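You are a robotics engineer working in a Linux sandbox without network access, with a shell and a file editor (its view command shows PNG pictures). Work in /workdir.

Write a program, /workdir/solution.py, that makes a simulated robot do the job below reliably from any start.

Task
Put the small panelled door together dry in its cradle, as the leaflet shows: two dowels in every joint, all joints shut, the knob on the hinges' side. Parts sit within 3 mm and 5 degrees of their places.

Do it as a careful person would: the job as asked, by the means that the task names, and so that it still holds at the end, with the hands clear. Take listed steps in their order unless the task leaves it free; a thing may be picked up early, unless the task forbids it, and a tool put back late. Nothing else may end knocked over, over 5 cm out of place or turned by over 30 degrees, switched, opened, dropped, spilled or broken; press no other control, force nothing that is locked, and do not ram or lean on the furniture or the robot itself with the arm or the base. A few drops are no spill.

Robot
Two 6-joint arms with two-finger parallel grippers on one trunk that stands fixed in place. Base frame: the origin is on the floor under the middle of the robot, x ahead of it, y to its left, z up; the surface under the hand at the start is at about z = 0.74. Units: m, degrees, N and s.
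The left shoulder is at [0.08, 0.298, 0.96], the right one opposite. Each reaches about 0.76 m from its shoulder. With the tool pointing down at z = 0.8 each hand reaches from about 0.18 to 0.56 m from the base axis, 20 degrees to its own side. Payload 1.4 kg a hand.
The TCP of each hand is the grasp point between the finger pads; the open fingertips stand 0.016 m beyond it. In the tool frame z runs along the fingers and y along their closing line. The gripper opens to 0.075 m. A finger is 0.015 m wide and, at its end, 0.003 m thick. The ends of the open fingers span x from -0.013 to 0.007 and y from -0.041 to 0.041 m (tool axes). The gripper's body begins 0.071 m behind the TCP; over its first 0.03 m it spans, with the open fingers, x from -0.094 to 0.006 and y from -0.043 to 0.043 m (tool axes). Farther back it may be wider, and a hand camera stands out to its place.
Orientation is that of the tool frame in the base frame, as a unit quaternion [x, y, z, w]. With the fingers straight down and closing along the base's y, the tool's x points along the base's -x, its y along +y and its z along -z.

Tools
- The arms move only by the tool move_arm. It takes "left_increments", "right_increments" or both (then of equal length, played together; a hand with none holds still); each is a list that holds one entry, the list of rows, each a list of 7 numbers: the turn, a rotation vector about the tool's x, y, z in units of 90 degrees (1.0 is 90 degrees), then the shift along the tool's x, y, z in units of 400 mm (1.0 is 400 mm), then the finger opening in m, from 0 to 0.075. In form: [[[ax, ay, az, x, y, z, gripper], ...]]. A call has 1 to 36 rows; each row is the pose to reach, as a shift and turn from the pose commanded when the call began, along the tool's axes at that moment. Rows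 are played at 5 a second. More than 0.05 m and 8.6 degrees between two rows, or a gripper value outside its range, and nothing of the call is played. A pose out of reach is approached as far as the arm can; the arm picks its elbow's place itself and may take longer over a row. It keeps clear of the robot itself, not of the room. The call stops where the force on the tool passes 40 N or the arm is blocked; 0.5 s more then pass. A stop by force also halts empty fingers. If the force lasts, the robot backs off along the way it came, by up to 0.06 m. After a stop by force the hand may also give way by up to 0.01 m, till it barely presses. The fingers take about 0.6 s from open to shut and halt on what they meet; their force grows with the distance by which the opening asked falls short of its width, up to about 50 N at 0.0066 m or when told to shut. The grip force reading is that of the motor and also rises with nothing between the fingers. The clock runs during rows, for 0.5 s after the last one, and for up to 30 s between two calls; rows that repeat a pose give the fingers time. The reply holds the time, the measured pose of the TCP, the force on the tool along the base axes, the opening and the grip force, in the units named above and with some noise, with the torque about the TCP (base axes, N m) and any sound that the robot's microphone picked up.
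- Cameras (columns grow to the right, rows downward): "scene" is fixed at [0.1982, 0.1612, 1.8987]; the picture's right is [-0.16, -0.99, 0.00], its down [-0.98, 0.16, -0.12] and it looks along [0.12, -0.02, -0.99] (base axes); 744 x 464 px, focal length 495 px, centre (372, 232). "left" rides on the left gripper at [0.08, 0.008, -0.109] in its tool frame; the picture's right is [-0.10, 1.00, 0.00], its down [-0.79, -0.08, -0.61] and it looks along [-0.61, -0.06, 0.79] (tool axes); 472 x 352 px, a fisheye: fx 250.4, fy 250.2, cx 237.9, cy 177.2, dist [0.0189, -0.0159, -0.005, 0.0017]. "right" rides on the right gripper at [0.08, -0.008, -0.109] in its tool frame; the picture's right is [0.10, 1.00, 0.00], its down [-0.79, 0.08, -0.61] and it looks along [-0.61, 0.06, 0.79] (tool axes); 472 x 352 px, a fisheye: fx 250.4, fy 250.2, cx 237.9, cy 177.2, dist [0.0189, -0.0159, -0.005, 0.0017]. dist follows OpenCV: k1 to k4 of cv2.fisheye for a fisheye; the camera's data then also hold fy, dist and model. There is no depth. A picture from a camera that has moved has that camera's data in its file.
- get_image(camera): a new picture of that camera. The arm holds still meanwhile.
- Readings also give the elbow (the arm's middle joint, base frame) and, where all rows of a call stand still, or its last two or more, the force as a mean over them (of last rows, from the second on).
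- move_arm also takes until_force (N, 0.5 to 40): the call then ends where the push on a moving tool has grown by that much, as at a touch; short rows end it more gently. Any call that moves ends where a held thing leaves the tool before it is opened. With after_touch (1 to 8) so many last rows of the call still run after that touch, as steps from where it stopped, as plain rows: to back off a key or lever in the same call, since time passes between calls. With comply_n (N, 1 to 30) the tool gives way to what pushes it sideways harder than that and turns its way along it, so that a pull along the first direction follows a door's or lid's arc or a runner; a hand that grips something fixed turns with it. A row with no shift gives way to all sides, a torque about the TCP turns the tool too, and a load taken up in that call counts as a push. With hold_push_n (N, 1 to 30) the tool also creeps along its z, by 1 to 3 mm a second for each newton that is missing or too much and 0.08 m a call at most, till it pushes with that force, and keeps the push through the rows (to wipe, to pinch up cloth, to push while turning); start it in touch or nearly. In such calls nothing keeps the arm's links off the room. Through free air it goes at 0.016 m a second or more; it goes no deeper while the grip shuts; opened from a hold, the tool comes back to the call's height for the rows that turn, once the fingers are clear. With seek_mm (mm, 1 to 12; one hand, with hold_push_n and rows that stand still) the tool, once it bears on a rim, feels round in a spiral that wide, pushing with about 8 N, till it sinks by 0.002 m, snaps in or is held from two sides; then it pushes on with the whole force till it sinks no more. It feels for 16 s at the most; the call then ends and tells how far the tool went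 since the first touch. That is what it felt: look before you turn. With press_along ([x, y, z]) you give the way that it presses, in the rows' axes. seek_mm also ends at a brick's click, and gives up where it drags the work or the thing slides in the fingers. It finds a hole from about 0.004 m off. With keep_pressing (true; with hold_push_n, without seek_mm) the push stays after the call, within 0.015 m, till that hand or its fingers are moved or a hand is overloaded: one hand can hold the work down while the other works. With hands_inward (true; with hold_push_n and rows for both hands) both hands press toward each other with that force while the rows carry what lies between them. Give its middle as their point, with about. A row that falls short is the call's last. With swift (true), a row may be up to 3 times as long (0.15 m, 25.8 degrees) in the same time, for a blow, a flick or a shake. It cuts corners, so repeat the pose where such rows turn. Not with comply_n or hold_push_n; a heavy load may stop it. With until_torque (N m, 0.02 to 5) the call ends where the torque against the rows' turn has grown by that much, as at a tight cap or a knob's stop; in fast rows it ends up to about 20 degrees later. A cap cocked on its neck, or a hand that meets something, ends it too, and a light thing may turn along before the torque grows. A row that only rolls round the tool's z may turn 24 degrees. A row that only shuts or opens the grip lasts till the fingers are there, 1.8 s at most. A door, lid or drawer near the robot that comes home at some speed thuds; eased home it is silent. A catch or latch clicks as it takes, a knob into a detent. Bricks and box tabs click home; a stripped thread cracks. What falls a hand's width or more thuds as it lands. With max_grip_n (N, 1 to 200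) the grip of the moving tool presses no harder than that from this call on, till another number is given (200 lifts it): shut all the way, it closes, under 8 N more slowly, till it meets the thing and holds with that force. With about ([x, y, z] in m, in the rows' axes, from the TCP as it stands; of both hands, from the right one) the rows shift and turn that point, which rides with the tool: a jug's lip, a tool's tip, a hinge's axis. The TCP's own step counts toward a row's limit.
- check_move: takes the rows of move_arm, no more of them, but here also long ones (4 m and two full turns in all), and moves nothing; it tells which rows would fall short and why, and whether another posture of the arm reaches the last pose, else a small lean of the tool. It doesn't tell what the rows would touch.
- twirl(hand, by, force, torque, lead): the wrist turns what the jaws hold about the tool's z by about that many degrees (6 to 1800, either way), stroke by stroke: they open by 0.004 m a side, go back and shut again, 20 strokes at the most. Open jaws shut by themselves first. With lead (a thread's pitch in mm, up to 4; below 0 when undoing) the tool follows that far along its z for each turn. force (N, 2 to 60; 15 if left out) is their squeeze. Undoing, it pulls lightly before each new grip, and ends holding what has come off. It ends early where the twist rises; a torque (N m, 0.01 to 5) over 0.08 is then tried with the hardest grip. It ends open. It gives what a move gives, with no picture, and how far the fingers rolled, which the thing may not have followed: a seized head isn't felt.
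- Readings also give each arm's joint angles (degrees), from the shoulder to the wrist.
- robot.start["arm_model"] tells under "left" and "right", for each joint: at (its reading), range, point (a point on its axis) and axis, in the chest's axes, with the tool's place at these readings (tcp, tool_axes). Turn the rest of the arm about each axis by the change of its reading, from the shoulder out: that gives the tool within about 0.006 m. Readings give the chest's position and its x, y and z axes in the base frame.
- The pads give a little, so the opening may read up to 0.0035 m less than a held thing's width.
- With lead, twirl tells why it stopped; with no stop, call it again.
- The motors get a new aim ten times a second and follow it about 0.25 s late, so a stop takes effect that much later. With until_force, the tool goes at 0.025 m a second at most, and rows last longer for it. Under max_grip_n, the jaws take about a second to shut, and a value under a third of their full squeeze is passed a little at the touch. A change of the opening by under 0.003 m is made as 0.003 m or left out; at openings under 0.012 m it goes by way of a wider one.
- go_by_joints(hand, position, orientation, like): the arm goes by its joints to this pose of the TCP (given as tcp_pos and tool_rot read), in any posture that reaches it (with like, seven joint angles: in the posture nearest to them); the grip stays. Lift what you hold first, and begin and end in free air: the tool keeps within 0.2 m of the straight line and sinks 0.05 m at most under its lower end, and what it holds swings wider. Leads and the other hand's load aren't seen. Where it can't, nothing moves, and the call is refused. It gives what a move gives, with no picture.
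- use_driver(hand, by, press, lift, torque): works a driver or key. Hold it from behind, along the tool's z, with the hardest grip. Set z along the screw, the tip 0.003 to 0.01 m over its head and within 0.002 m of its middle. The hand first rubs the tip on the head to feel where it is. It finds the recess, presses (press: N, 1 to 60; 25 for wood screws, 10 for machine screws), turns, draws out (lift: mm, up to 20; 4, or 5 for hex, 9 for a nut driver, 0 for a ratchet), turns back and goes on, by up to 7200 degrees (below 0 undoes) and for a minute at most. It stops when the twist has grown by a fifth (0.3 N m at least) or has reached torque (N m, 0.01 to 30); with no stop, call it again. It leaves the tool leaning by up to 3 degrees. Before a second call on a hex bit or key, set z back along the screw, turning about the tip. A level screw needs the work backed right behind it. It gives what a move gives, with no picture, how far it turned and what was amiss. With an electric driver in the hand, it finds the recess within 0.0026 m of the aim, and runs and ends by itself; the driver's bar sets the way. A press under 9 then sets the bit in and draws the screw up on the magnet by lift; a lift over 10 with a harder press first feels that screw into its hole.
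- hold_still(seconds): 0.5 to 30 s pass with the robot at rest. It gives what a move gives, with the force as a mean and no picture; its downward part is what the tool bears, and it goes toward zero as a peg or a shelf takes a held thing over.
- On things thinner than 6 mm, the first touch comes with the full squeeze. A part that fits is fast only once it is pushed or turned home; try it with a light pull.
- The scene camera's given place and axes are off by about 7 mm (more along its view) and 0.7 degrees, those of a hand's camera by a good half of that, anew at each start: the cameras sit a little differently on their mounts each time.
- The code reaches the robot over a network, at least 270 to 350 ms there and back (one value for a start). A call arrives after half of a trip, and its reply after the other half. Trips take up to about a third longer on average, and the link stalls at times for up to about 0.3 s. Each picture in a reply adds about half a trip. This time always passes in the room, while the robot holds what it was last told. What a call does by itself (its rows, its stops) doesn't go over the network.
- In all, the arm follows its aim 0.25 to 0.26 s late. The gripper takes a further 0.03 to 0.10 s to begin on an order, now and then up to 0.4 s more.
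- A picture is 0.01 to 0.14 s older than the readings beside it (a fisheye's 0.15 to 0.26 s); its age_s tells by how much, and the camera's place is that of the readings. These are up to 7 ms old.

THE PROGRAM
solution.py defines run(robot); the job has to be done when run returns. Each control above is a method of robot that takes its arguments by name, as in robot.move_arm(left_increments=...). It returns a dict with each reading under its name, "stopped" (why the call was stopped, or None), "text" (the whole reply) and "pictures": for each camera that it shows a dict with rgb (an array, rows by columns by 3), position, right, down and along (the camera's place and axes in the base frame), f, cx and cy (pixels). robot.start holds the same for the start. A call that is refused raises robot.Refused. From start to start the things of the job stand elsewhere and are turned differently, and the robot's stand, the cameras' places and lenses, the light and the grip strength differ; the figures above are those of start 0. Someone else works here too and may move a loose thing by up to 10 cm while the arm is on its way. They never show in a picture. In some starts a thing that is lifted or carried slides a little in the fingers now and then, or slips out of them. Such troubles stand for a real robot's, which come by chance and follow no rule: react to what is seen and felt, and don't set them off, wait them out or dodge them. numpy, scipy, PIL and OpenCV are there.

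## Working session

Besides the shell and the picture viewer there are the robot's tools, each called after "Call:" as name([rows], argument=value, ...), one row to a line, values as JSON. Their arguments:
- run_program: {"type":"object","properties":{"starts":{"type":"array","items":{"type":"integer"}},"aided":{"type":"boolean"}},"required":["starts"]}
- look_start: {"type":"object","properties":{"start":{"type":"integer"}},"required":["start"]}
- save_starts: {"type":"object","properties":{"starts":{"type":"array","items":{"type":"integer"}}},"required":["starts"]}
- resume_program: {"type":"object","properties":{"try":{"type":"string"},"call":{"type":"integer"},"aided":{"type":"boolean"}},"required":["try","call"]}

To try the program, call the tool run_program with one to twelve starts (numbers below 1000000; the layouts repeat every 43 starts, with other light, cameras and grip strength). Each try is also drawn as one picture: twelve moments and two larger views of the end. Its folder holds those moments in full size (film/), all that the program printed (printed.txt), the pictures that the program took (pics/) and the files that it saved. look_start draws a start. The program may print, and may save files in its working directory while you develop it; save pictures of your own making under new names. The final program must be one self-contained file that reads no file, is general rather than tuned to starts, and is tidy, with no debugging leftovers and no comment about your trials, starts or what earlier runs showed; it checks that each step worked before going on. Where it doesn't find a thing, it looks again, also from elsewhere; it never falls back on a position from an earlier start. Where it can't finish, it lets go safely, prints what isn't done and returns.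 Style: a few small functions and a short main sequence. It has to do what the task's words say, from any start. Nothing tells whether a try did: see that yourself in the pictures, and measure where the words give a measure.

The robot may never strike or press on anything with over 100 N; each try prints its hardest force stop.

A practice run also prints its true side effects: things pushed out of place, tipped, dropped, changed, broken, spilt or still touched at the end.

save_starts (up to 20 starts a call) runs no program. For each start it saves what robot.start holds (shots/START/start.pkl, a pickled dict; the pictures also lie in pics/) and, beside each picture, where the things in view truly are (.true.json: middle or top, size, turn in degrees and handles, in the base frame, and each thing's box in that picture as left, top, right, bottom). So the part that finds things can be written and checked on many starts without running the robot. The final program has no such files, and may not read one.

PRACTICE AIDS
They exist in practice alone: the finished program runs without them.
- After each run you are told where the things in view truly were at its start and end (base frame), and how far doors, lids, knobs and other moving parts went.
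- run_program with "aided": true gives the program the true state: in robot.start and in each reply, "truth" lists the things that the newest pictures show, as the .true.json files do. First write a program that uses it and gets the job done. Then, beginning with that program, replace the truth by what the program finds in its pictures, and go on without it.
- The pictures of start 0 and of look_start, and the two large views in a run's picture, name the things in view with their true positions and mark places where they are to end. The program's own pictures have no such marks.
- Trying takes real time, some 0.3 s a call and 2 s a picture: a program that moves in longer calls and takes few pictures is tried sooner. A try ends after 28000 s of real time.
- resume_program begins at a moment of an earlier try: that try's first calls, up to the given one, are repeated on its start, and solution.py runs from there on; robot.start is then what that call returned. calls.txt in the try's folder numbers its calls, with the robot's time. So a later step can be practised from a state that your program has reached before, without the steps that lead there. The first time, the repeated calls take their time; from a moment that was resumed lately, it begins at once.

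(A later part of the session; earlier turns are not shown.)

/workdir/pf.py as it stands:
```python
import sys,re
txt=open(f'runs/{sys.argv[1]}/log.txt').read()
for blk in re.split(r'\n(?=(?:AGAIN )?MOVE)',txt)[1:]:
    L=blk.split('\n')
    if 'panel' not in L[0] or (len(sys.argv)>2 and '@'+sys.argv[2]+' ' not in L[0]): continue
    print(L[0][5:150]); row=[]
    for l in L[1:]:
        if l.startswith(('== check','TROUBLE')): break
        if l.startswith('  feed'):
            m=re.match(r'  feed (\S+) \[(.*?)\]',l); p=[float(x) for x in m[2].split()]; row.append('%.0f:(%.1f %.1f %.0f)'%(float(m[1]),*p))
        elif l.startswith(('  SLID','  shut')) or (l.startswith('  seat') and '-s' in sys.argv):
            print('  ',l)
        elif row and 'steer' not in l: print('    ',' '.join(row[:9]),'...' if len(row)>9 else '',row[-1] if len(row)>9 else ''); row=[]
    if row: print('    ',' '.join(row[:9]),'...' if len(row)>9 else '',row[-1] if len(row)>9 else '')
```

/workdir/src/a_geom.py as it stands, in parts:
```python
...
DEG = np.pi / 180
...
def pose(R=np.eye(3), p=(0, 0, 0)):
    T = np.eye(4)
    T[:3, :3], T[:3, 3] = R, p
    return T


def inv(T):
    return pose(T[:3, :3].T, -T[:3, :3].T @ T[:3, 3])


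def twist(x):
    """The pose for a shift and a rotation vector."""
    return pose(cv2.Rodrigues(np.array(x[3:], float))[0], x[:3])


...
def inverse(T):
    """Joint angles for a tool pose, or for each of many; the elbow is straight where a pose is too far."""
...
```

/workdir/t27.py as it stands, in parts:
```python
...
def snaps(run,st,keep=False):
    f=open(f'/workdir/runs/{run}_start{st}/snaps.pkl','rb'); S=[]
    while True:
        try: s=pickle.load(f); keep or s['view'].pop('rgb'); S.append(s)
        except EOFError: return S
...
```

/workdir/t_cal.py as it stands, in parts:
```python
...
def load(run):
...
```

```bash
cd /workdir && awk '/MOVE @859/,/press 7/' runs/041_start20/log.txt | tail -18 | cut -c1-120; cat > t30.py <<'E'
from t27 import *
import lib
from lib import *
S=snaps('041',20)
for s in S:
    if s['tag']=='goal' and s['call']>859:
        job=pickle.load(open('/workdir/runs/041_start20/state_859.pkl','rb')); h=job['hands'][0]; base=h['stand']@twist(h['model'][:6])
        print(s['call'],(inverse(inv(base)@s['view']['gripper'][0])-h['model'][6:12])/DEG, s['view']['gripper'][0][:3,3]*1000,[t['centre'] for t in s['truth'] if 'knob' in t['name']],s['things'][-1][1][:3,3]*1000)
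st=pickle.load(open('shots/0/start.pkl','rb'))
print([(j['at'],j['range']) for j in st['arm_model']['left']['joints']] if 'joints' in st['arm_model']['left'] else st['arm_model']['left'])
R=Rotation.from_quat(st['left_tool_rot']).as_matrix(); print(inverse(inv(pose(p=(.06,.3,.96)))@pose(R,st['left_tcp_pos']))/DEG, st['left_joint angles'])
E
python t30.py; sed -n '880,895p' runs/041_start20/calls.txt | tr '\n' ';'
```

```text
    route 0 [0. 0.] [ 0.  0. 10. 10. 10. 10. 10. 10. 10.] least 30
  locate [-0.2 -1.   0.3  0.1  0.2 -0. ] 0.95 97
  load [-0.  0.  0. -0.  0.  0.] 0.96 52
  seat [0. 0. 0.] 0.0 0
      steer 19 [-4.2 -2.4 -4.7] [-0.4  0.1  0.9 -0.4 -0.5  0.1]
      steer 14 [-2.6 -2.7 -2.7] [-0.3  0.1  0.3 -0.2 -0.5  0.1]
      steer 10 [-0.8 -1.7  0. ] [-0.1  0.2 -0.4  0.3 -0.4 -0.1]
      steer 7 [ 0.3 -1.4  0.7] [-0.1  0.3 -0.6  0.3 -0.1  0.1]
  locate [-3.3 -0.9 -9.7  0.1 -1.   0. ] 0.83 92
  load [-0.  0.  0. -0. -0.  0.] 0.97 52
  seat [0. 0. 0.] 0.0 0
      steer 5 [ 0.3  1.2 -1.6] [ 0.1 -0.4  1.  -0.8  0.2 -0. ]
      steer 3.5 [ 1.8  0.2 -0.2] [ 0.  -0.2  0.3 -0.6  0.4  0.2]
      steer 2 [0.4 0.8 0.3] [ 0.2  0.1 -0.2  0.2 -0.  -0. ]
      steer 0.5 [ 0.2 -0.2  1.3] [-0.  -0.  -0.3  0.2  0.1 -0. ]
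      steer -1.5 [0.4 0.7 1.5] [ 0.1  0.1 -0.5  0.4  0.1 -0. ]
      steer -4 [-1.2  0.8 -0.5] [-0.   0.1  0.   0.3  0.1  0.1]
  press 7 0 [-4.7 -3.1  2.2] [-0.1  1.5  0. ] [2.2 0.2 1.4]
879 [-37.02  34.08 -24.92  -8.63  -0.85 -52.09] [ -3.16 -27.81 221.04] [[0.38, 0.117, 0.961]] [ -3.31  -3.25 221.35]
884 [-37.22  32.39 -16.18 -16.99   0.32 -51.6 ] [ -2.22 -25.88 194.36] [[0.384, 0.119, 0.945]] [ -2.51  -1.3  194.73]
{'at': [5.32, -0.78, 0.0, 107.27, 73.32, 90.47, 5.4], 'range': [[-148.0, 173.0], [-88.0, 118.0], [0.0, 0.0], [2.0, 175.0], [-88.0, 88.0], [2.0, 178.0], [-118.0, 118.0]], 'point': [[0.06, 0.3, -0.0409], [0.0799, 0.2981, 0.0], [0.0799, 0.2981, 0.0], [0.0763, 0.2985, 0.264], [0.3272, 0.2751, 0.252], [0.3668, 0.2714, 0.1781], [0.3276, 0.2754, 0.1427]], 'axis': [[0.0, 0.0, -1.0], [0.0927, 0.9957, 0.0], [0.0, 0.0, 0.0], [0.0927, 0.9957, 0.0], [0.0927, 0.9957, 0.0], [0.9957, -0.0927, 0.0032], [-0.0039, -0.0078, 1.0]], 'slides': [False, False, False, False, False, False, False], 'tcp': [0.2841, 0.2763, 0.0115], 'tool_axes': [[-1.0, -0.0014, -0.004], [-0.0014, 1.0, 0.0078], [0.0039, 0.0078, -1.0]]}
[ -5.28  -0.81  17.32 -16.71   0.36   5.4 ] [5.3, -0.8, 0.0, 107.3, 73.3, 90.5, 5.4]
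880 1689.6 s move_arm;881 1690.8 s move_arm;882 1692.2 s move_arm;883 1693.6 s move_arm;884 1693.9 s get_image;885 1695.4 s move_arm;886 1696.7 s move_arm;887 1698.0 s move_arm;888 1699.2 s move_arm;889 1700.7 s move_arm;890 1702.0 s move_arm;891 1703.7 s move_arm;892 1707.9 s move_arm;893 1712.2 s move_arm;894 1716.2 s move_arm;895 1718.1 s move_arm;
```

```bash
cd /workdir
awk '/MOVE @998/,/TROUBLE/' runs/041_start34/log.txt | grep -v -e route | cut -c1-130 | grep -v 'steer [1-9][0-9]\.' | tail -32; grep -c SLID runs/041_start34/log.txt; python - <<'E'
from t27 import *
S=snaps('041',34); print([(i,s['tag'],s['call']) for i,s in enumerate(S) if 998<s['call']<1040])
E
```

```text
MOVE @998 right dowel [ 101.9 -494.5   25.2] yaw -39 pitch 42 -> [   0. -136.  155.] yaw 30 pitch 20 cost 3.8
  hover [-2.9  1.8 -0.2  0.1 -0.6  0.2] 0.78 48
      steer 8.0 [-2.3 -0.4 -1.2] [-0.1 -0.   0.3  0.1  0.1  0.1]
      steer 4 [ 0.5 -0.2  1.5] [-0.  -0.2  0.1 -0.1  0.   0.1]
      steer 1.5 [-1.1 -0.2 -0.5] [-0.1 -0.   0.1  0.2  0.1  0.1]
      steer 0 [-0.6  0.5 -0.3] [ 0.   0.  -0.2  0.5  0.1  0.1]
  shut 8.3 [ 1.3  0.1  0.7  0.  -0.4 -0. ]
  load [ 0.1 -0.2  0.3 -0.   0.  -0. ] 0.52 29
  load [ 0.   0.1  0.5 -0.   0.2  0. ] 0.61 28
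  locate [ 1.  -0.2 -0.8  0.1  0.1 -0. ] 0.69 1048
  load [-0. -0.  0. -0.  0. -0.] 0.62 28
  seat [-0.1 -0.1 -0. ] 0.72 159
      steer 19 [ 1.1 -1.5 -5.3] [-0.1  0.8 -0.  -0.  -0.1  0.3]
      steer 14 [ 1.1 -1.6 -1.7] [-0.1  0.7 -0.7  0.6 -0.2  0.2]
      steer 10 [ 0.  -0.6 -2. ] [-0.1  0.3 -0.   0.   0.2  0.1]
      steer 7 [ 0.2 -0.1  0.4] [-0.1  0.2 -0.5  0.4  0.1  0.1]
  locate [ 0.9 -0.5 -0.6  0.   0.1  0. ] 0.64 1040
  load [ 0. -0.  0. -0.  0. -0.] 0.57 28
  seat [-0.1 -0.  -0. ] 0.53 149
      steer 5 [-0.5  0.8 -0.6] [ 0.1  0.1 -0.1  0.  -0.1 -0.1]
      steer 3.5 [-0.5  0.5  0.6] [ 0.1 -0.2  0.1 -0.1 -0.1 -0.1]
      steer 2 [-0.6  0.8  2.2] [ 0.1 -0.3  0.1 -0.  -0.  -0.1]
      steer 0.5 [-0.4  0.7  3.6] [ 0.1 -0.3 -0.3  0.3 -0.  -0.1]
      steer -1.5 [-0.2  0.5  5.2] [ 0.1 -0.7 -0.1  0.2 -0.  -0. ]
      steer -4 [1.4 0.7 7.4] [-0.1 -0.8 -0.4  0.2 -0.   0.1]
  press 7 0 [ 0.8  1.8 24.1] [ 0.5 -0.1  0. ] [-1.9 -1.6  6.1]
  press 13 12 [-0.2  2.1  8.8] [-0.2  1.2 -1. ] [0.7 0.8 7.5]
  press 16 12 [ 5.4  6.2 -0.3] [ 0.9 -0.2 -0.7] [ 1.5  1.2 10.6]
  press 19 12 [10.7  9.8 -5. ] [ 1.7 -1.5 -0.4] [ 1.6  1.3 15.2]
  trouble in a move: the dowel has strayed from its place
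TROUBLE the dowel has strayed from its place @ 1034
2
[(213, 'hover', 1002), (214, 'load', 1011), (215, 'load', 1015), (216, 'load', 1017), (217, 'goal', 1017), (218, 'load', 1022), (219, 'goal', 1022)]
```

```bash
cd /workdir && ls && wc -l src/*.py exp/*.py && cat build.sh && cat src/a_geom.py src/c_hand.py
```

```text
L
__pycache__
an1.py
ba1.py
ba2.py
ba3.py
benches.pkl
build.sh
cr.py
crop.py
dims.py
dry1.txt
dry2.txt
ed.py
exp
findcr.py
kin0.py
kn.py
lib.py
lib0.py
mont.py
old
ortho.py
pf.py
pics
plot.py
runs
shots
snaps.py
solution.py
src
start0
t1.py
t10.py
t11.py
t12.py
t13.py
t14.py
t15.py
t16.py
t17.py
t17b.py
t18.py
t19.py
t2.py
t20.py
t21.py
t22.py
t23.py
t24.py
t25.py
t26.py
t27.py
t28.py
t29.py
t3.py
t30.py
t4.py
t5.py
t6.py
t7.py
t8.py
t9.py
t_cal.py
t_cov.py
t_cov2.py
t_fit.py
t_look.py
t_ov.py
t_z.py
tab.py
v
   374 src/a_geom.py
   192 src/b_see.py
   286 src/c_hand.py
    30 src/d_survey.py
   239 src/e_find.py
   303 src/f_plan.py
   409 src/g_work.py
     8 exp/all.py
    16 exp/collect.py
    79 exp/dev.py
    12 exp/e1.py
    20 exp/e2.py
    28 exp/e3.py
    15 exp/e4.py
    22 exp/e5.py
    20 exp/e6.py
    23 exp/e7.py
    19 exp/e8.py
    29 exp/e9.py
     7 exp/f1.py
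    15 exp/f2.py
    16 exp/k1.py
    33 exp/p1.py
     8 exp/r.py
  2203 total
#!/bin/sh
cd /workdir; cat src/[a-w]_*.py exp/dev.py exp/$1.py > solution.py; python -m py_compile solution.py
"""Puts the small panelled door together in its cradle.

All places are kept in the bench frame: origin on the table under the middle of the cradle, y along the
cradle, z up. Things are found and followed by fitting their edges to the pictures.
"""
from contextlib import suppress
from dataclasses import dataclass, field, replace
from functools import cached_property, lru_cache
from itertools import islice, product

import cv2
import numpy as np
from scipy import ndimage
from scipy.optimize import least_squares
from scipy.spatial import ConvexHull
from scipy.spatial.transform import Rotation

MM = 0.001
DEG = np.pi / 180
UP = np.array([0.0, 0.0, 1.0])


class Trouble(Exception):
    """A step did not work."""


class NoWay(Trouble):
    """An arm cannot get somewhere."""


class Stopped(Trouble):
    """An arm met more resistance than the robot lets it push against."""


# ---------------------------------------------------------------- poses

def rx(a):
    c, s = np.cos(a), np.sin(a)
    return np.array([[1, 0, 0], [0, c, -s], [0, s, c]])


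def ry(a):
    c, s = np.cos(a), np.sin(a)
    return np.array([[c, 0, s], [0, 1, 0], [-s, 0, c]])


def rz(a):
    c, s = np.cos(a), np.sin(a)
    return np.array([[c, -s, 0], [s, c, 0], [0, 0, 1]])


def pose(R=np.eye(3), p=(0, 0, 0)):
    T = np.eye(4)
    T[:3, :3], T[:3, 3] = R, p
    return T


def inv(T):
    return pose(T[:3, :3].T, -T[:3, :3].T @ T[:3, 3])


def twist(x):
    """The pose for a shift and a rotation vector."""
    return pose(cv2.Rodrigues(np.array(x[3:], float))[0], x[:3])


def twists(rows):
    poses = np.tile(np.eye(4), (len(rows), 1, 1))
    poses[:, :3, :3], poses[:, :3, 3] = Rotation.from_rotvec(rows[:, 3:]).as_matrix(), rows[:, :3]
    return poses


def untwist(T):
    return np.r_[T[:3, 3], Rotation.from_matrix(T[:3, :3]).as_rotvec()]


def offset(A, B):
    """Shift and rotation vector that lead from A to B, in the outer axes."""
    return untwist(pose(B[:3, :3] @ A[:3, :3].T, B[:3, 3] - A[:3, 3]))


def shifted(T, d):
    return pose(T[:3, :3], T[:3, 3] + d)


def turned(T, point, turn):
    """A pose turned about a point by a rotation vector."""
    return pose(p=point) @ twist(np.r_[0, 0, 0, turn]) @ pose(p=-point) @ T


def levelled(T):
    """The upright pose at the same place whose y has the same heading."""
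    return pose(rz(np.arctan2(-T[0, 1], T[1, 1])), T[:3, 3])


def carry(T, points):
    """Points moved by a pose, or by each of many."""
    points = np.asarray(points)
    return points @ np.swapaxes(T[..., :3, :3], -1, -2) + (T[:, None, :3, 3] if T.ndim > 2 else T[:3, 3])


def length(v):
    return np.linalg.norm(v, axis=-1)


def pointing(yaw, pitch, roll=0.0):
    """Tool axes: fingers down, leaning by pitch towards the heading yaw."""
    return rz(yaw) @ ry(-pitch) @ rx(roll) @ np.diag([-1.0, 1.0, -1.0])


# ---------------------------------------------------------------- an arm, from its foot

JOINT_LOW = np.array([-148, -88, -70, -178, -88, -118]) * DEG
JOINT_HIGH = np.array([148, 118, 85, -2, 88, 118]) * DEG
WRIST_TO_TCP = np.array([0.044, 0, 0.1663])


def links(q):
    """The tool's pose, a point on each joint's axis, and these axes."""
    turret = rz(q[0])
    shoulder = turret @ [0.02, 0, 0]
    elbow = shoulder + turret @ ry(q[1]) @ [0, 0, 0.264]
    wrist = elbow + turret @ ry(q[1] + q[2]) @ [0.245, 0, 0.06]
    pitched = turret @ ry(q[1] + q[2] + q[3])
    centre = wrist + pitched @ [0, 0, -0.074]
    R = pitched @ rx(q[4]) @ rz(q[5]) @ pointing(0, 0)
    return (pose(R, centre + R @ WRIST_TO_TCP), np.array([0 * UP, shoulder, elbow, wrist, centre, centre]),
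            np.array([UP, turret[:, 1], turret[:, 1], turret[:, 1], pitched[:, 0], -R[:, 2]]))


def forward(q):
    return links(q)[0]


def jacobian(q):
    T, points, axes = links(q)
    return np.vstack([np.cross(axes, T[:3, 3] - points).T, axes.T])


def inverse(T):
    """Joint angles for a tool pose, or for each of many; the elbow is straight where a pose is too far."""
    x, y, z = (T[..., :3, 3] - T[..., :3, :3] @ WRIST_TO_TCP).T
    turn = np.arctan2(y, x)
    ahead, left, up = np.moveaxis(T[..., :3, :3] * (-1, 1, -1), (-2, -1), (0, 1))
    ahead, left = np.cos(turn) * ahead + np.sin(turn) * left, np.cos(turn) * left - np.sin(turn) * ahead
    pitch = np.arctan2(ahead[2], up[2])
    out, high = np.hypot(x, y) - 0.02 + 0.074 * np.sin(pitch), z + 0.074 * np.cos(pitch)
    upper, lower = 0.264, np.hypot(0.245, 0.06)
    bend = np.arccos(np.clip((out ** 2 + high ** 2 - upper ** 2 - lower ** 2) / (2 * upper * lower), -1, 1))
    shoulder = np.arctan2(out, high) - np.arctan2(lower * np.sin(bend), upper + lower * np.cos(bend))
    elbow = bend - np.arctan2(0.245, 0.06)
    return np.array([turn, shoulder, elbow, pitch - shoulder - elbow,
                     np.arcsin(np.clip(-left[2], -1, 1)), np.arctan2(left[0], left[1])]).T


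def room(q):
    """The least angle that any joint has left."""
    return np.minimum(q - JOINT_LOW, JOINT_HIGH - q).min(-1)


def weight_torques(q):
    """About what each joint bears of the arm's own weight."""
    T, points, axes = links(q)
    centres = np.vstack([(points[1:5] + points[2:6]) / 2, carry(T, [-0.035, 0, -0.095])])
    weights = np.triu(np.ones((6, 5)), -1) * [14.4, 9.6, 4.6, 3.9, 7.4]
    levers = weights @ centres - weights.sum(1)[:, None] * points
    return levers[:, 0] * axes[:, 1] - levers[:, 1] * axes[:, 0]


# ---------------------------------------------------------------- shapes, given in mm

def line(a, b, step=4):
    """Samples of a straight edge: rows of point and direction."""
    a, span = np.array(a, float), np.subtract(b, a)
    n = max(1, round(length(span) / step))
    return np.c_[(a + span * (np.arange(n)[:, None] + 0.5) / n) * MM, np.tile(span / length(span), (n, 1))]


def chain(points, step=4):
    return np.vstack([line(a, b, step) for a, b in zip(points, points[1:])])


def rectangle(x0, x1, y0, y1, z, step=4):
    return chain([(x0, y0, z), (x1, y0, z), (x1, y1, z), (x0, y1, z), (x0, y0, z)], step)


def ring(x, y, z, radius, n=14):
    a = (np.arange(n) + 0.5) * 2 * np.pi / n
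    return np.c_[np.c_[x + radius * np.cos(a), y + radius * np.sin(a), z + 0 * a] * MM, -np.sin(a), np.cos(a), 0 * a]


def box_edges(x0, x1, y0, y1, z0, z1, step=4):
    posts = [line((x, y, z0), (x, y, z1), step) for x in (x0, x1) for y in (y0, y1)]
    return np.vstack([rectangle(x0, x1, y0, y1, z0, step), rectangle(x0, x1, y0, y1, z1, step), *posts])


def hull(points):
    """A convex solid as twelve planes."""
    return np.resize(np.unique(ConvexHull(np.array(points) * MM).equations.round(6), axis=0), (12, 4))


def box(x0, x1, y0, y1, z0, z1):
    return hull(list(product((x0, x1), (y0, y1), (z0, z1))))


def rod(x, y, radius, z0, z1):
    return hull([(x + radius * np.cos(a), y + radius * np.sin(a), z)
                 for a in np.arange(10) * np.pi / 5 for z in (z0, z1)])


def distance(solids, points):
    """How far each point lies from the nearest solid at least; below zero inside."""
    return np.min([(planes[:, :3] @ points.T + planes[:, 3:]).max(0) for planes in solids], axis=0)


def hidden(eye, points, solids, grown):
    """Which points lie behind the solids when these are grown by so much?"""
    out = np.zeros(len(points), bool)
    for planes in solids:
        rate = planes[:, :3] @ (points - eye).T
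        rate[rate == 0] = 1e-12
        meets = (grown - planes[:, :3] @ eye - planes[:, 3])[:, None] / rate
        out |= np.where(rate < 0, meets, 0).max(0).clip(0) < np.where(rate < 0, 1, meets).min(0).clip(None, 1)
    return out


class Shape:
    """Convex solids, the edges that show in pictures, and points that outline it for clearances."""

    def __init__(self, boxes, edges=None, solids=(), outline=()):
        self.solids = np.array([box(*b) for b in boxes] + list(solids))
        self.edges = np.vstack(edges or [box_edges(*b) for b in boxes])
        self.points = np.vstack([box_edges(*b, step=5) for b in boxes] + list(outline))[:, :3]


JOINTS = (-125, 0, 125)
HOLES = [joint + side for joint in JOINTS for side in (-11, 11)]
STILE_TOP, RAIL_TOP = 45, 155


def cradle_shape():
    """The cradle, with the edges of the table's rim."""
    boxes, edges = [], [rectangle(-255, 415.5, -605.5, 602, 0, 20)]
    for s in (-1, 1):
        boxes += [(-40, 40, s * 151, s * 170, 0, 28.2), (s * 28.2, s * 40, -170, 170, 0, 6)]
        edges += [line((-40, s * 170, z), (40, s * 170, z), 6) for z in (0, 28.2)]
        for t, (near, far) in product((-1, 1), ((33.1, 57), (126.3, 170))):
            boxes += [(t * 13, t * 40, s * near, s * far, 0, 28.2)]
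            top = [(13, near), (40, near), (40, far)] + [(13, far)] * (far < 170)
            edges += [chain([(t * x, s * y, 28.2) for x, y in top], 6)]
            edges += [line((t * 40, s * y, 6), (t * 40, s * y, 28.2), 6) for y in (near, far)]
        edges += [line((s * x, a, 6), (s * x, a + 66, 6), 7) for x in (28.2, 40) for a in (-125, -33, 59)]
    return Shape(boxes, edges)


def hinge_stile_shape():
    edges = [rectangle(-12, 12, -150, 150, 22.5, 5)] + [ring(0, y, 22.5, 5.1) for y in HOLES]
    edges += [rectangle(-3, 3, s * 19.2, s * 106, 22.5, 7) for s in (-1, 1)]
    return Shape([(-12, 12, -150, 150, -22.5, 22.5)], edges)


def rack_shape():
    holes = [ring(x, y, 11, 5.4, 8) for x in (-22.5, 22.5) for y in range(-90, 91, 36)]
    return Shape([(-43, 43, -110, 110, -11, 11)], [box_edges(-43, 43, -110, 110, -11, 11, 7)] + holes)


def rail_shape(grooves):
    edges = [box_edges(-12, 12, -25, 25, -55, 55, 3)] + [ring(0, y, z, 5.1) for y in (-11, 11) for z in (-55, 55)]
    for s, z in product(grooves, (-55, 55)):
        edges += [chain([(-3, s * 25, z), (-3, s * 19, z), (3, s * 19, z), (3, s * 25, z)], 2),
                  line((np.sign(z) * 3, s * 25, -55), (np.sign(z) * 3, s * 25, 55), 5)]
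    return Shape([(-12, 12, -25, 25, -55, 55)], edges)


def panel_shape():
    """A board that is chamfered round its upper and lower ends."""
    boxes = [(-2.5, 2.5, -43, 43, -58, 58), (-1.3, 1.3, -41.8, 41.8, -60, 60)]
    corners = [line((-1.2, y, z), (1.2, y, z), 0.5) for b in boxes for y in b[2:4] for z in b[4:]]
    return Shape(boxes, [box_edges(*boxes[0])] + [rectangle(*boxes[1][:4], z) for z in (-60, 60)] + corners)


KNOB = pose(ry(90 * DEG), (-28 * MM, 0, 3 * MM))
LEAFLET = [(-10, -211.5, -10), (-10, 211.5, -10), (135, 211.5, 258), (135, -211.5, 258)]
SHAPES = {
    'cradle': cradle_shape(),
    'hinge stile': hinge_stile_shape(),
    'rack': rack_shape(),
    'dowel': Shape([], [ring(0, 0, 20, 3.9, 12), ring(0, 0, -18.8, 4.7, 12), line((0, -5, -17), (0, -5, 17), 2.5),
                        line((0, 5, -17), (0, 5, 17), 2.5)],
                   [rod(0, 0, 5.1, -20, 20)], [ring(0, 0, z, 5, 8) for z in range(-20, 21, 5)]),
    'rail': rail_shape([]),
    'end rail': rail_shape([1]),
    'middle rail': rail_shape([-1, 1]),
    'panel': panel_shape(),
    'knob stile': Shape([(-12, 12, -150, 150, -22.5, 22.5), (-34, -12, -11, 11, -8, 14)],
                        [box_edges(-12, 12, -150, 150, -22.5, 22.5, 5)]),
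    'knob': Shape([(-5, 5, -5, 5, -2, 2)], [line((0, y, -2), (0, y, 2), 0.4) for y in (-11, 11)]),
    'stand': Shape([(-30, 30, -115, 115, -14, 14)], [box_edges(-30, 30, -115, 115, -14, 14, 6)]),
    'leaflet': Shape([], [chain(LEAFLET + LEAFLET[:1], 15)], [hull(LEAFLET + [(260, y, -10) for y in (-212, 212)])],
                     [chain(LEAFLET + LEAFLET[:1], 8)]),
    'trunk': Shape([(-60, 161, -422, 422, 783, 850), (10, 115, 250, 350, 850, 1000), (10, 115, -350, -250, 850, 1000)]),
}

FINGER_BACK = [(13.5, 3.0), (6.5, 4.3), (-7.5, 6.9), (-12.5, 8.1), (-17.5, 10.0), (-27.5, 14.0), (-47.5, 22.6)]


@lru_cache(None)
def gripper_shape(opening):
    """The gripper with its camera at an opening given in mm."""
    solids, outline, edges = [], [], []
    for s in (-1, 1):
        def section(z, thick):
            return [(x, s * (opening / 2 + y), z) for x, y in ((6.7, 0), (6.7, thick), (z - 18, thick), (z - 18, 0))]
        for a, b in (((16, 3), (-12, 8)), ((-12, 8), (-52, 25)), ((-52, 25), (-71, 26))):
            solids += [hull(section(*a) + section(*b))]
            outline += [line(p, q) for p, q in zip(section(*a), section(*b))]
        outline += [chain(section(16, 3) + section(16, 3)[:1], 3)]
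        edges += [chain([(6.5, s * (opening / 2 + y), z) for z, y in FINGER_BACK], 2),
                  line((-11.3, s * opening / 2, 5), (-31.4, s * (opening / 2 + 1.2), -14), 2),
                  line((6.5, s * (opening / 2 + 1), 15.5), (6.5, s * (opening / 2 + 2), 15.5), 0.15)]
    boxes = [(-94, 7, -45, 45, -101, -66), (-90, 0, -45, 45, -210, -101), (0, 65, -15, 15, -150, -118),
             (65, 108, -25, 25, -145, -100)]
    shape = Shape([], edges, solids + [box(*b) for b in boxes], outline + [box_edges(*b, step=9) for b in boxes])
    shape.seen = shape.solids[:-2]
    return shape


def facing(kind, poses, eye):
    """The poses, those of round things turned so that x and z point to the eye's side."""
    if kind in ('dowel', 'knob'):
        poses, sight = poses.copy(), eye - poses[..., :3, 3]
        poses[..., :3, 2] *= np.where((poses[..., :3, 2] * sight).sum(-1, keepdims=True) < 0, -1, 1)
        side = np.cross(poses[..., :3, 2], sight)
        poses[..., :3, 1] = side / length(side)[..., None]
        poses[..., :3, 0] = np.cross(poses[..., :3, 1], poses[..., :3, 2])
    return poses


@dataclass(eq=False)
class Thing:
    kind: str
    T: np.ndarray
    opening: int = 0
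    shades: tuple = (0, 0)

    @property
    def shape(self):
        return gripper_shape(self.opening) if self.kind == 'gripper' else SHAPES[self.kind]

    @property
    def family(self):
        return self.kind.split()[-1]

    @property
    def at(self):
        return self.T[:3, 3]

    def solids(self):
        return self.shape.solids @ inv(self.T)
< truncated lines 461-472 >
...lf.kind != 'gripper':
            edges = edges[~hidden(carry(inv(T), eye), edges[:, :3], self.shape.solids, -0.7 * MM)]
        edges = np.c_[carry(T, edges[:, :3]), edges[:, 3:] @ T[:3, :3].T]
        return np.vstack([edges, Thing('knob', T @ KNOB).edges(eye)]) if self.kind == 'knob stile' else edges


# ---------------------------------------------------------------- a hand

# The model of an arm: foot (6), joint zeros (6), bending per N m (6), play (6), camera on its mount (6).
MODEL_GUESS = np.r_[0, 0, 0, 0, -0.8, 0, np.zeros(6), 0.05, 0.03, 0.05, 0.62, 0.75, 0.35, -0.12, 0, 0, 0, -0.03, 0, np.zeros(6)] * DEG
MODEL_SPREAD = np.r_[spread(60, 90, 3, 0.3, 0.5, 2), np.array([0.01, 2, 2, 2, 3, 1.5]) * DEG,
                     np.array([0.001, 0.05, 0.08, 0.3, 0.3, 0.1, 0.05, 0.02, 0.02, 0.03, 0.06, 0.06]) * DEG,
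                     spread(4, 4, 9, 0.5, 0.5, 0.5)]
BENCH_GUESS = pose(p=(0.47, 0.08, 0.74))
JOINT_SCATTER = np.array([0.06, 0.03, 0.04, 0.07, 0.12, 0.15]) * DEG
PLAY = 0.14 * DEG
STIFFNESS = np.array([80, 80, 80, 10, 10, 10])
DESCENT_BIAS = np.array([0, 0.4, 0, 0, 0, 0]) * DEG
FLEX = np.array([0.05, 0.05, 0.07, 0.4, 0.6, 0.35]) * DEG


class Hand:
    """An arm with its gripper and camera. Its readings are turned into true poses by a model fitted to pictures."""

    def __init__(self, robot, side):
        self.robot, self.side, self.sign = robot, side, 1 if side == 'left' else -1
        self.foot = pose(p=(0.06, 0.3 * self.sign, 0.96))
        self.stand, self.spread = inv(BENCH_GUESS) @ self.foot, MODEL_SPREAD
        self.mount = pose(rz(self.sign * 5.65 * DEG)) @ pose(ry(-37.75 * DEG) @ rz(90 * DEG), (0.0804, 0, -0.1094))
        self.model, self.sightings, self.finger_fits = MODEL_GUESS, {}, []
        self.opening, self.lag, self.strain, self.q = 0.075, np.zeros(6), np.zeros(6), None
        self.load, self.tip, self.bias = None, np.zeros(3), DESCENT_BIAS
        self.read(robot.start)
        self.aim = self.q

    def read(self, reply):
        R = Rotation.from_quat(reply[f'{self.side}_tool_rot']).as_matrix()
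        self.stands_at(pose(R, reply[f'{self.side}_tcp_pos']))
        self.reply, self.gap = reply, reply[f'{self.side}_opening']
        self.force = np.array(reply.get(f'{self.side}_mean force', reply[f'{self.side}_wrist_force']))

    def stands_at(self, reading):
        q = inverse(inv(self.foot) @ reading)
        if self.q is not None:
            self.lag = np.clip(self.lag + (q - self.q) / PLAY, -1, 1)
        self.q = q

    @staticmethod
    def bend(model, torques, lag):
        """True joint angles less the read ones."""
        return model[6:12] + model[12:18] * torques + model[18:24] * lag

    @property
    def base(self):
        return self.stand @ twist(self.model[:6])

    @property
    def camera(self):
        return self.mount @ twist(self.model[24:])

    def tool_at(self, q):
        return self.base @ forward(q + self.bend(self.model, weight_torques(q), self.lag) + FLEX * self.strain)

    @property
    def tool(self):
        return self.tool_at(self.q)

    def joints_for(self, T):
        """The readings at which the tool truly has this pose."""
        q = inverse(inv(self.base) @ T)
        return q - self.bend(self.model, weight_torques(q), self.lag) - FLEX * self.strain

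    def within_reach(self, T, pivot, most=50):
        """The readings for a pose that leans about a pivot as little as the arm needs, and that lean in degrees."""
        axis = np.cross(pivot - self.base[:3, 3], UP)
        for lean in sorted(np.arange(-most, most + 0.1, 0.5), key=abs):
            q = self.joints_for(turned(T, pivot, axis / length(axis) * lean * DEG))
            if room(q) > 1.5 * DEG:
                return q, abs(lean)
        return None, np.inf

    def near(self, T):
        """The readings for a pose, leaning about the tip of what it holds if need be."""
        q, _ = self.within_reach(T, carry(T, self.tip))
        if q is None:
            raise NoWay(f'the {self.side} arm does not reach there')
        return q

    def gripper(self, T=None, opening=None):
        opening = self.gap if opening is None else opening
        return Thing('gripper', self.tool if T is None else T, round(opening / MM))

    def body(self, T, opening=None):
        """The gripper with the tool at a pose, and what it holds or else how it is at another opening."""
        return [self.gripper(T), Thing(self.load.kind, T @ self.load.T) if self.load else self.gripper(T, opening)]

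    def lowest(self, T):
        return min(part.points()[:, 2].min() for part in self.body(T))

    def call(self, control, **arguments):
        try:
            self.read(getattr(self.robot, control)(**arguments))
        except self.robot.Refused as refusal:
            raise Trouble(f'the robot refused a move: {refusal}') from None
        if self.load and self.opening == 0 and self.gap < 2 * MM:
            kind, self.load, self.tip = self.load.kind, None, np.zeros(3)
            self.aim = self.q
            raise Trouble(f'the {kind} has slipped from the fingers')
        if self.reply['stopped']:
            self.aim, self.strain = self.q, np.zeros(6)
            raise Stopped(f"the {self.side} arm was stopped: {self.reply['stopped']}")

    def play_rows(self, aims, step=0.048):
        """Moves through these joint angles, one row each, or more where they lie over a step apart."""
        joints, turn = [self.aim], min(step / 0.15, 8.4 * DEG)
        for aim in aims:
            way = offset(forward(joints[-1]), forward(aim))
            joints += list(np.linspace(joints[-1], aim, 2 + int(max(length(way[:3]) / step, length(way[3:]) / turn)))[1:])
        for first in range(1, len(joints), 36):
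            back = inv(forward(self.aim))
            rows = [untwist(back @ forward(q)) for q in joints[first:first + 36]]
            rows = [[*map(float, row[3:] / (90 * DEG)), *map(float, row[:3] / 0.4), float(self.opening)] for row in rows]
            self.call('move_arm', **{f'{self.side}_increments': [rows]})
            self.aim = joints[first:first + 36][-1]

    def travel(self, waypoints, step=0.04, rest=1):
        """Moves by the joints through the waypoints, in rows of at most step that ease in and out."""
        path, self.bias = [self.aim], DESCENT_BIAS
        if not waypoints:
            return
        for q in waypoints:
            path += list(np.linspace(path[-1], q, 5)[1:])
        poses = [forward(q) for q in path]
        moves = np.array([offset(a, b) for a, b in zip(poses, poses[1:])])
        need = np.r_[0, np.cumsum(np.maximum(length(moves[:, :3]) / step, length(moves[:, 3:]) / (8 * DEG)) + 1e-6)]
        share = np.linspace(0, 1, int(1.3 * need[-1]) + 2)[1:]
        share -= 0.29 * np.sin(2 * np.pi * share) / (2 * np.pi)
        joints = np.array([np.interp(share * need[-1], need, column) for column in np.array(path).T]).T
        self.play_rows(list(joints) + [path[-1]] * rest)

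    def glide(self, poses, step=8 * MM):
        """Moves slowly through poses that lie close together."""
        self.play_rows([self.near(T) + self.bias for T in [*poses, poses[-1]]], step)

    def steer(self, T, heights):
        """Comes down through heights in mm over a pose, and corrects the aim each time for sag and friction."""
        for height in heights:
            q = self.near(shifted(T, height * MM * UP))
            self.glide([shifted(T, height * MM * UP)])
            self.bias = self.bias + 0.5 * (q - self.q)
            log('      steer', height, (carry(self.tool, self.tip) - carry(self.tool_at(q), self.tip)) / MM, (self.q - q) / DEG)  # DEV

    def lower(self, T):
        """Comes down to a pose in ever smaller steps."""
        top = self.above(T) / MM
        self.steer(T, [top - 8, top - 14, *np.linspace(top - 14, 8, 1 + int(np.ceil((top - 22) / 13)))[1:], 4])
        for height in (1.5, 0, -0.5, -1):
            if self.above(T) > 0.8 * MM:
                self.steer(T, [height])

    def relax(self):
        """Stops pushing."""
        if self.strain.any():
            self.strain = np.zeros(6)
            self.play_rows(list(np.linspace(self.aim, self.q, 6)[1:]))

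    def press(self, T, force, sways=()):
        """Pushes the tip down with a force, at the height it has come to, and otherwise keeps to a pose.

        The joints are soft, so each is aimed as far ahead as its share of the push bends it. The sways are
        rotation vectors by which the tool rocks meanwhile. Returns how far above its place the tip then is.
        """
        level = shifted(T, (self.above(T) - 0.04 * MM * force) * UP)
        tip = carry(level, self.tip)
        self.strain = force * (np.array([UP, np.cross(tip - level[:3, 3], UP)]) @ self.base[:3, :3]).ravel() @ jacobian(self.q)
        aims = [self.near(turned(level, tip, sway)) - self.strain / STIFFNESS for sway in [0 * UP, *sways]]
        count = 2 + int(abs(aims[0] - self.aim).max() / (3 * DEG))
        with suppress(Stopped):
            self.play_rows([*np.linspace(self.aim, aims[0], count + 1)[1:], *aims[1:], aims[0], aims[0]])
        log('  press', force, len(sways), (carry(self.tool, self.tip) - carry(T, self.tip)) / MM, offset(T, self.tool)[3:] / DEG, self.force)  # DEV
        if force and length((carry(self.tool, self.tip) - tip)[:2]) > 8.5 * MM:
            self.relax()
            raise Trouble(f'the {self.load.kind} has strayed from its place')
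        return self.above(T)

    def above(self, T):
        """How much higher the tip is than it would be at a pose."""
        return (carry(self.tool, self.tip) - carry(T, self.tip))[2]

    def go_by_joints(self, q):
        T = self.foot @ forward(q)
        self.call('go_by_joints', hand=self.side, position=T[:3, 3].tolist(),
                  orientation=Rotation.from_matrix(T[:3, :3]).as_quat().tolist())
        self.aim = q

    def parked(self):
        return inverse(pose(pointing(self.sign * 60 * DEG, 0), (0.08, 0.19 * self.sign, 0.04)))

    def set_opening(self, opening):
        self.opening = float(opening)
        self.play_rows([self.aim] * 2)

    def picture(self):
        picture = self.robot.get_image(camera=self.side)['pictures'][self.side]
        self.stands_at(camera_pose(picture) @ inv(self.mount))
        view = View(picture, self.tool @ self.camera, self.gripper())
        view.stance = (*self.q, *weight_torques(self.q), *self.lag)
        return view

    def stands_beside(self, other):
        """Takes the bench's place over from the other arm."""
        self.stand = shifted(self.stand, other.model[:3] * (1, 1, 0))
        self.spread = np.r_[15 * MM, 15 * MM, MODEL_SPREAD[2:]]

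    def predict(self, model, stance):
        """The poses of tool and camera that a model tells for the joints' readings, torques and lag."""
        q, torques, lag = np.reshape(stance, (3, 6))
        tool = self.stand @ twist(model[:6]) @ forward(q + self.bend(model, torques, lag))
        return tool, tool @ self.mount @ twist(model[24:])

    def expect(self, view):
        view.gripper.T, view.T = self.predict(self.model, view.stance)

    def fit_fingers(self, view):
        """Notes where the fingers show, which tells how the camera sits on its mount."""
        self.expect(view)
        fingers = Thing('gripper', view.gripper.T, view.gripper.opening)
        if not self.finger_fits:
            edges = fingers.shape.edges
            rim = 1.5 * MM * np.outer(np.sign(edges[:, 1] * edges[:, 0]), (0, 1, 0))
            outside, inside = (carry(fingers.T, edges[:, :3] + side * rim) for side in (1, -1))
            light = cv2.GaussianBlur(np.log(view.rgb.max(-1).astype(np.float32) + 10), (0, 0), 1)
            shifts = product(range(-12, 13, 2), range(-12, 13, 2), range(-27, 28, 3))
            poses = np.array([view.T @ pose(p=np.array(shift) * MM) for shift in shifts])
            lit = [sample(light, view.project(p, poses)).mean(1) for p in (outside, inside)]
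            fingers.T = view.T @ inv(poses[np.argmax(lit[0] - lit[1])]) @ fingers.T
        fit = align([fingers], [view], [], spread(5, 5, 9, 0.4, 0.4, 0.4), view.T)
        if fit.support > 0.65:
            self.finger_fits.append((inv(fit.move @ fingers.T) @ view.T, np.linalg.cholesky(fit.information / 4 + np.eye(6)).T))

    def sight(self, view, door):
        """Looks for the cradle in a view, as widely as the model is in doubt, and keeps what shows for the model."""
        self.expect(view)
        scatter = np.kron(np.eye(2), self.base[:3, :3]) @ jacobian(view.stance[:6])
        scatter[:3] += np.cross(scatter[3:].T, view.eye - view.gripper.at).T
        scatter = np.kron(np.eye(2), view.T[:3, :3].T) @ scatter * JOINT_SCATTER
        doubt = [100 * untwist(inv(view.T) @ self.predict(self.model + row / 100, view.stance)[1]) for row in self.doubts]
        doubt = np.vstack([doubt, scatter.T])
        sigma = length(doubt.T)
        unsure = length(sigma[3:]) > 1 * DEG
        edges = np.vstack([view.open_edges(thing, door) for thing in CRADLE])
        if len(edges) < (250 if unsure else 30):
            return
        if unsure:
            view.move(inv(search(view, edges, view.T, np.linalg.cholesky(doubt.T @ doubt).T)) @ view.T)
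        reaches = (4, 3, 3, 2, 1.5)
        fit = locate(view, CRADLE, door, np.minimum(2 * sigma, spread(15, 15, 15, 3, 3, 3)), reaches)
        log('  sight', sigma / UNIT, round(fit.support, 2), fit.samples)  # DEV
        if fit.support < (0.72 if unsure else 0.6):
            return self.expect(view)
        scatter = 2 * np.linalg.inv(fit.information + np.eye(6)) + scatter @ scatter.T
        self.sightings[view.stance] = view.T, np.linalg.inv(np.linalg.cholesky(scatter))

    def refit(self):
        def misfit(model):
            parts = [weight @ untwist(inv(T) @ self.predict(model, stance)[1])
                     for stance, (T, weight) in self.sightings.items()]
            parts += [weight @ untwist(inv(T) @ self.mount @ twist(model[24:])) for T, weight in self.finger_fits]
            parts = [part / (1 + part @ part / 20) ** 0.25 for part in parts]
            return np.concatenate([*parts, (model - MODEL_GUESS) / self.spread])
        fit = least_squares(misfit, self.model, x_scale=MODEL_SPREAD, max_nfev=10)
        self.model = fit.x
        self.doubts = np.linalg.inv(np.linalg.cholesky(fit.jac.T @ fit.jac))

    def learn(self, view, door):
        """Fits the model anew, also to where the fingers and the cradle show in this view."""
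        self.fit_fingers(view)
        self.refit()
        self.sight(view, door)
        self.refit()

    def review(self, views, door):
        """Goes over the views once more with the model as it now is."""
        for view in views:
            self.sight(view, door)
        self.refit()
        if len(self.sightings) < 3 or not self.finger_fits:
            raise Trouble(f'the {self.side} camera does not show the cradle well enough')
        for view in views:
            self.sight(view, door)
```

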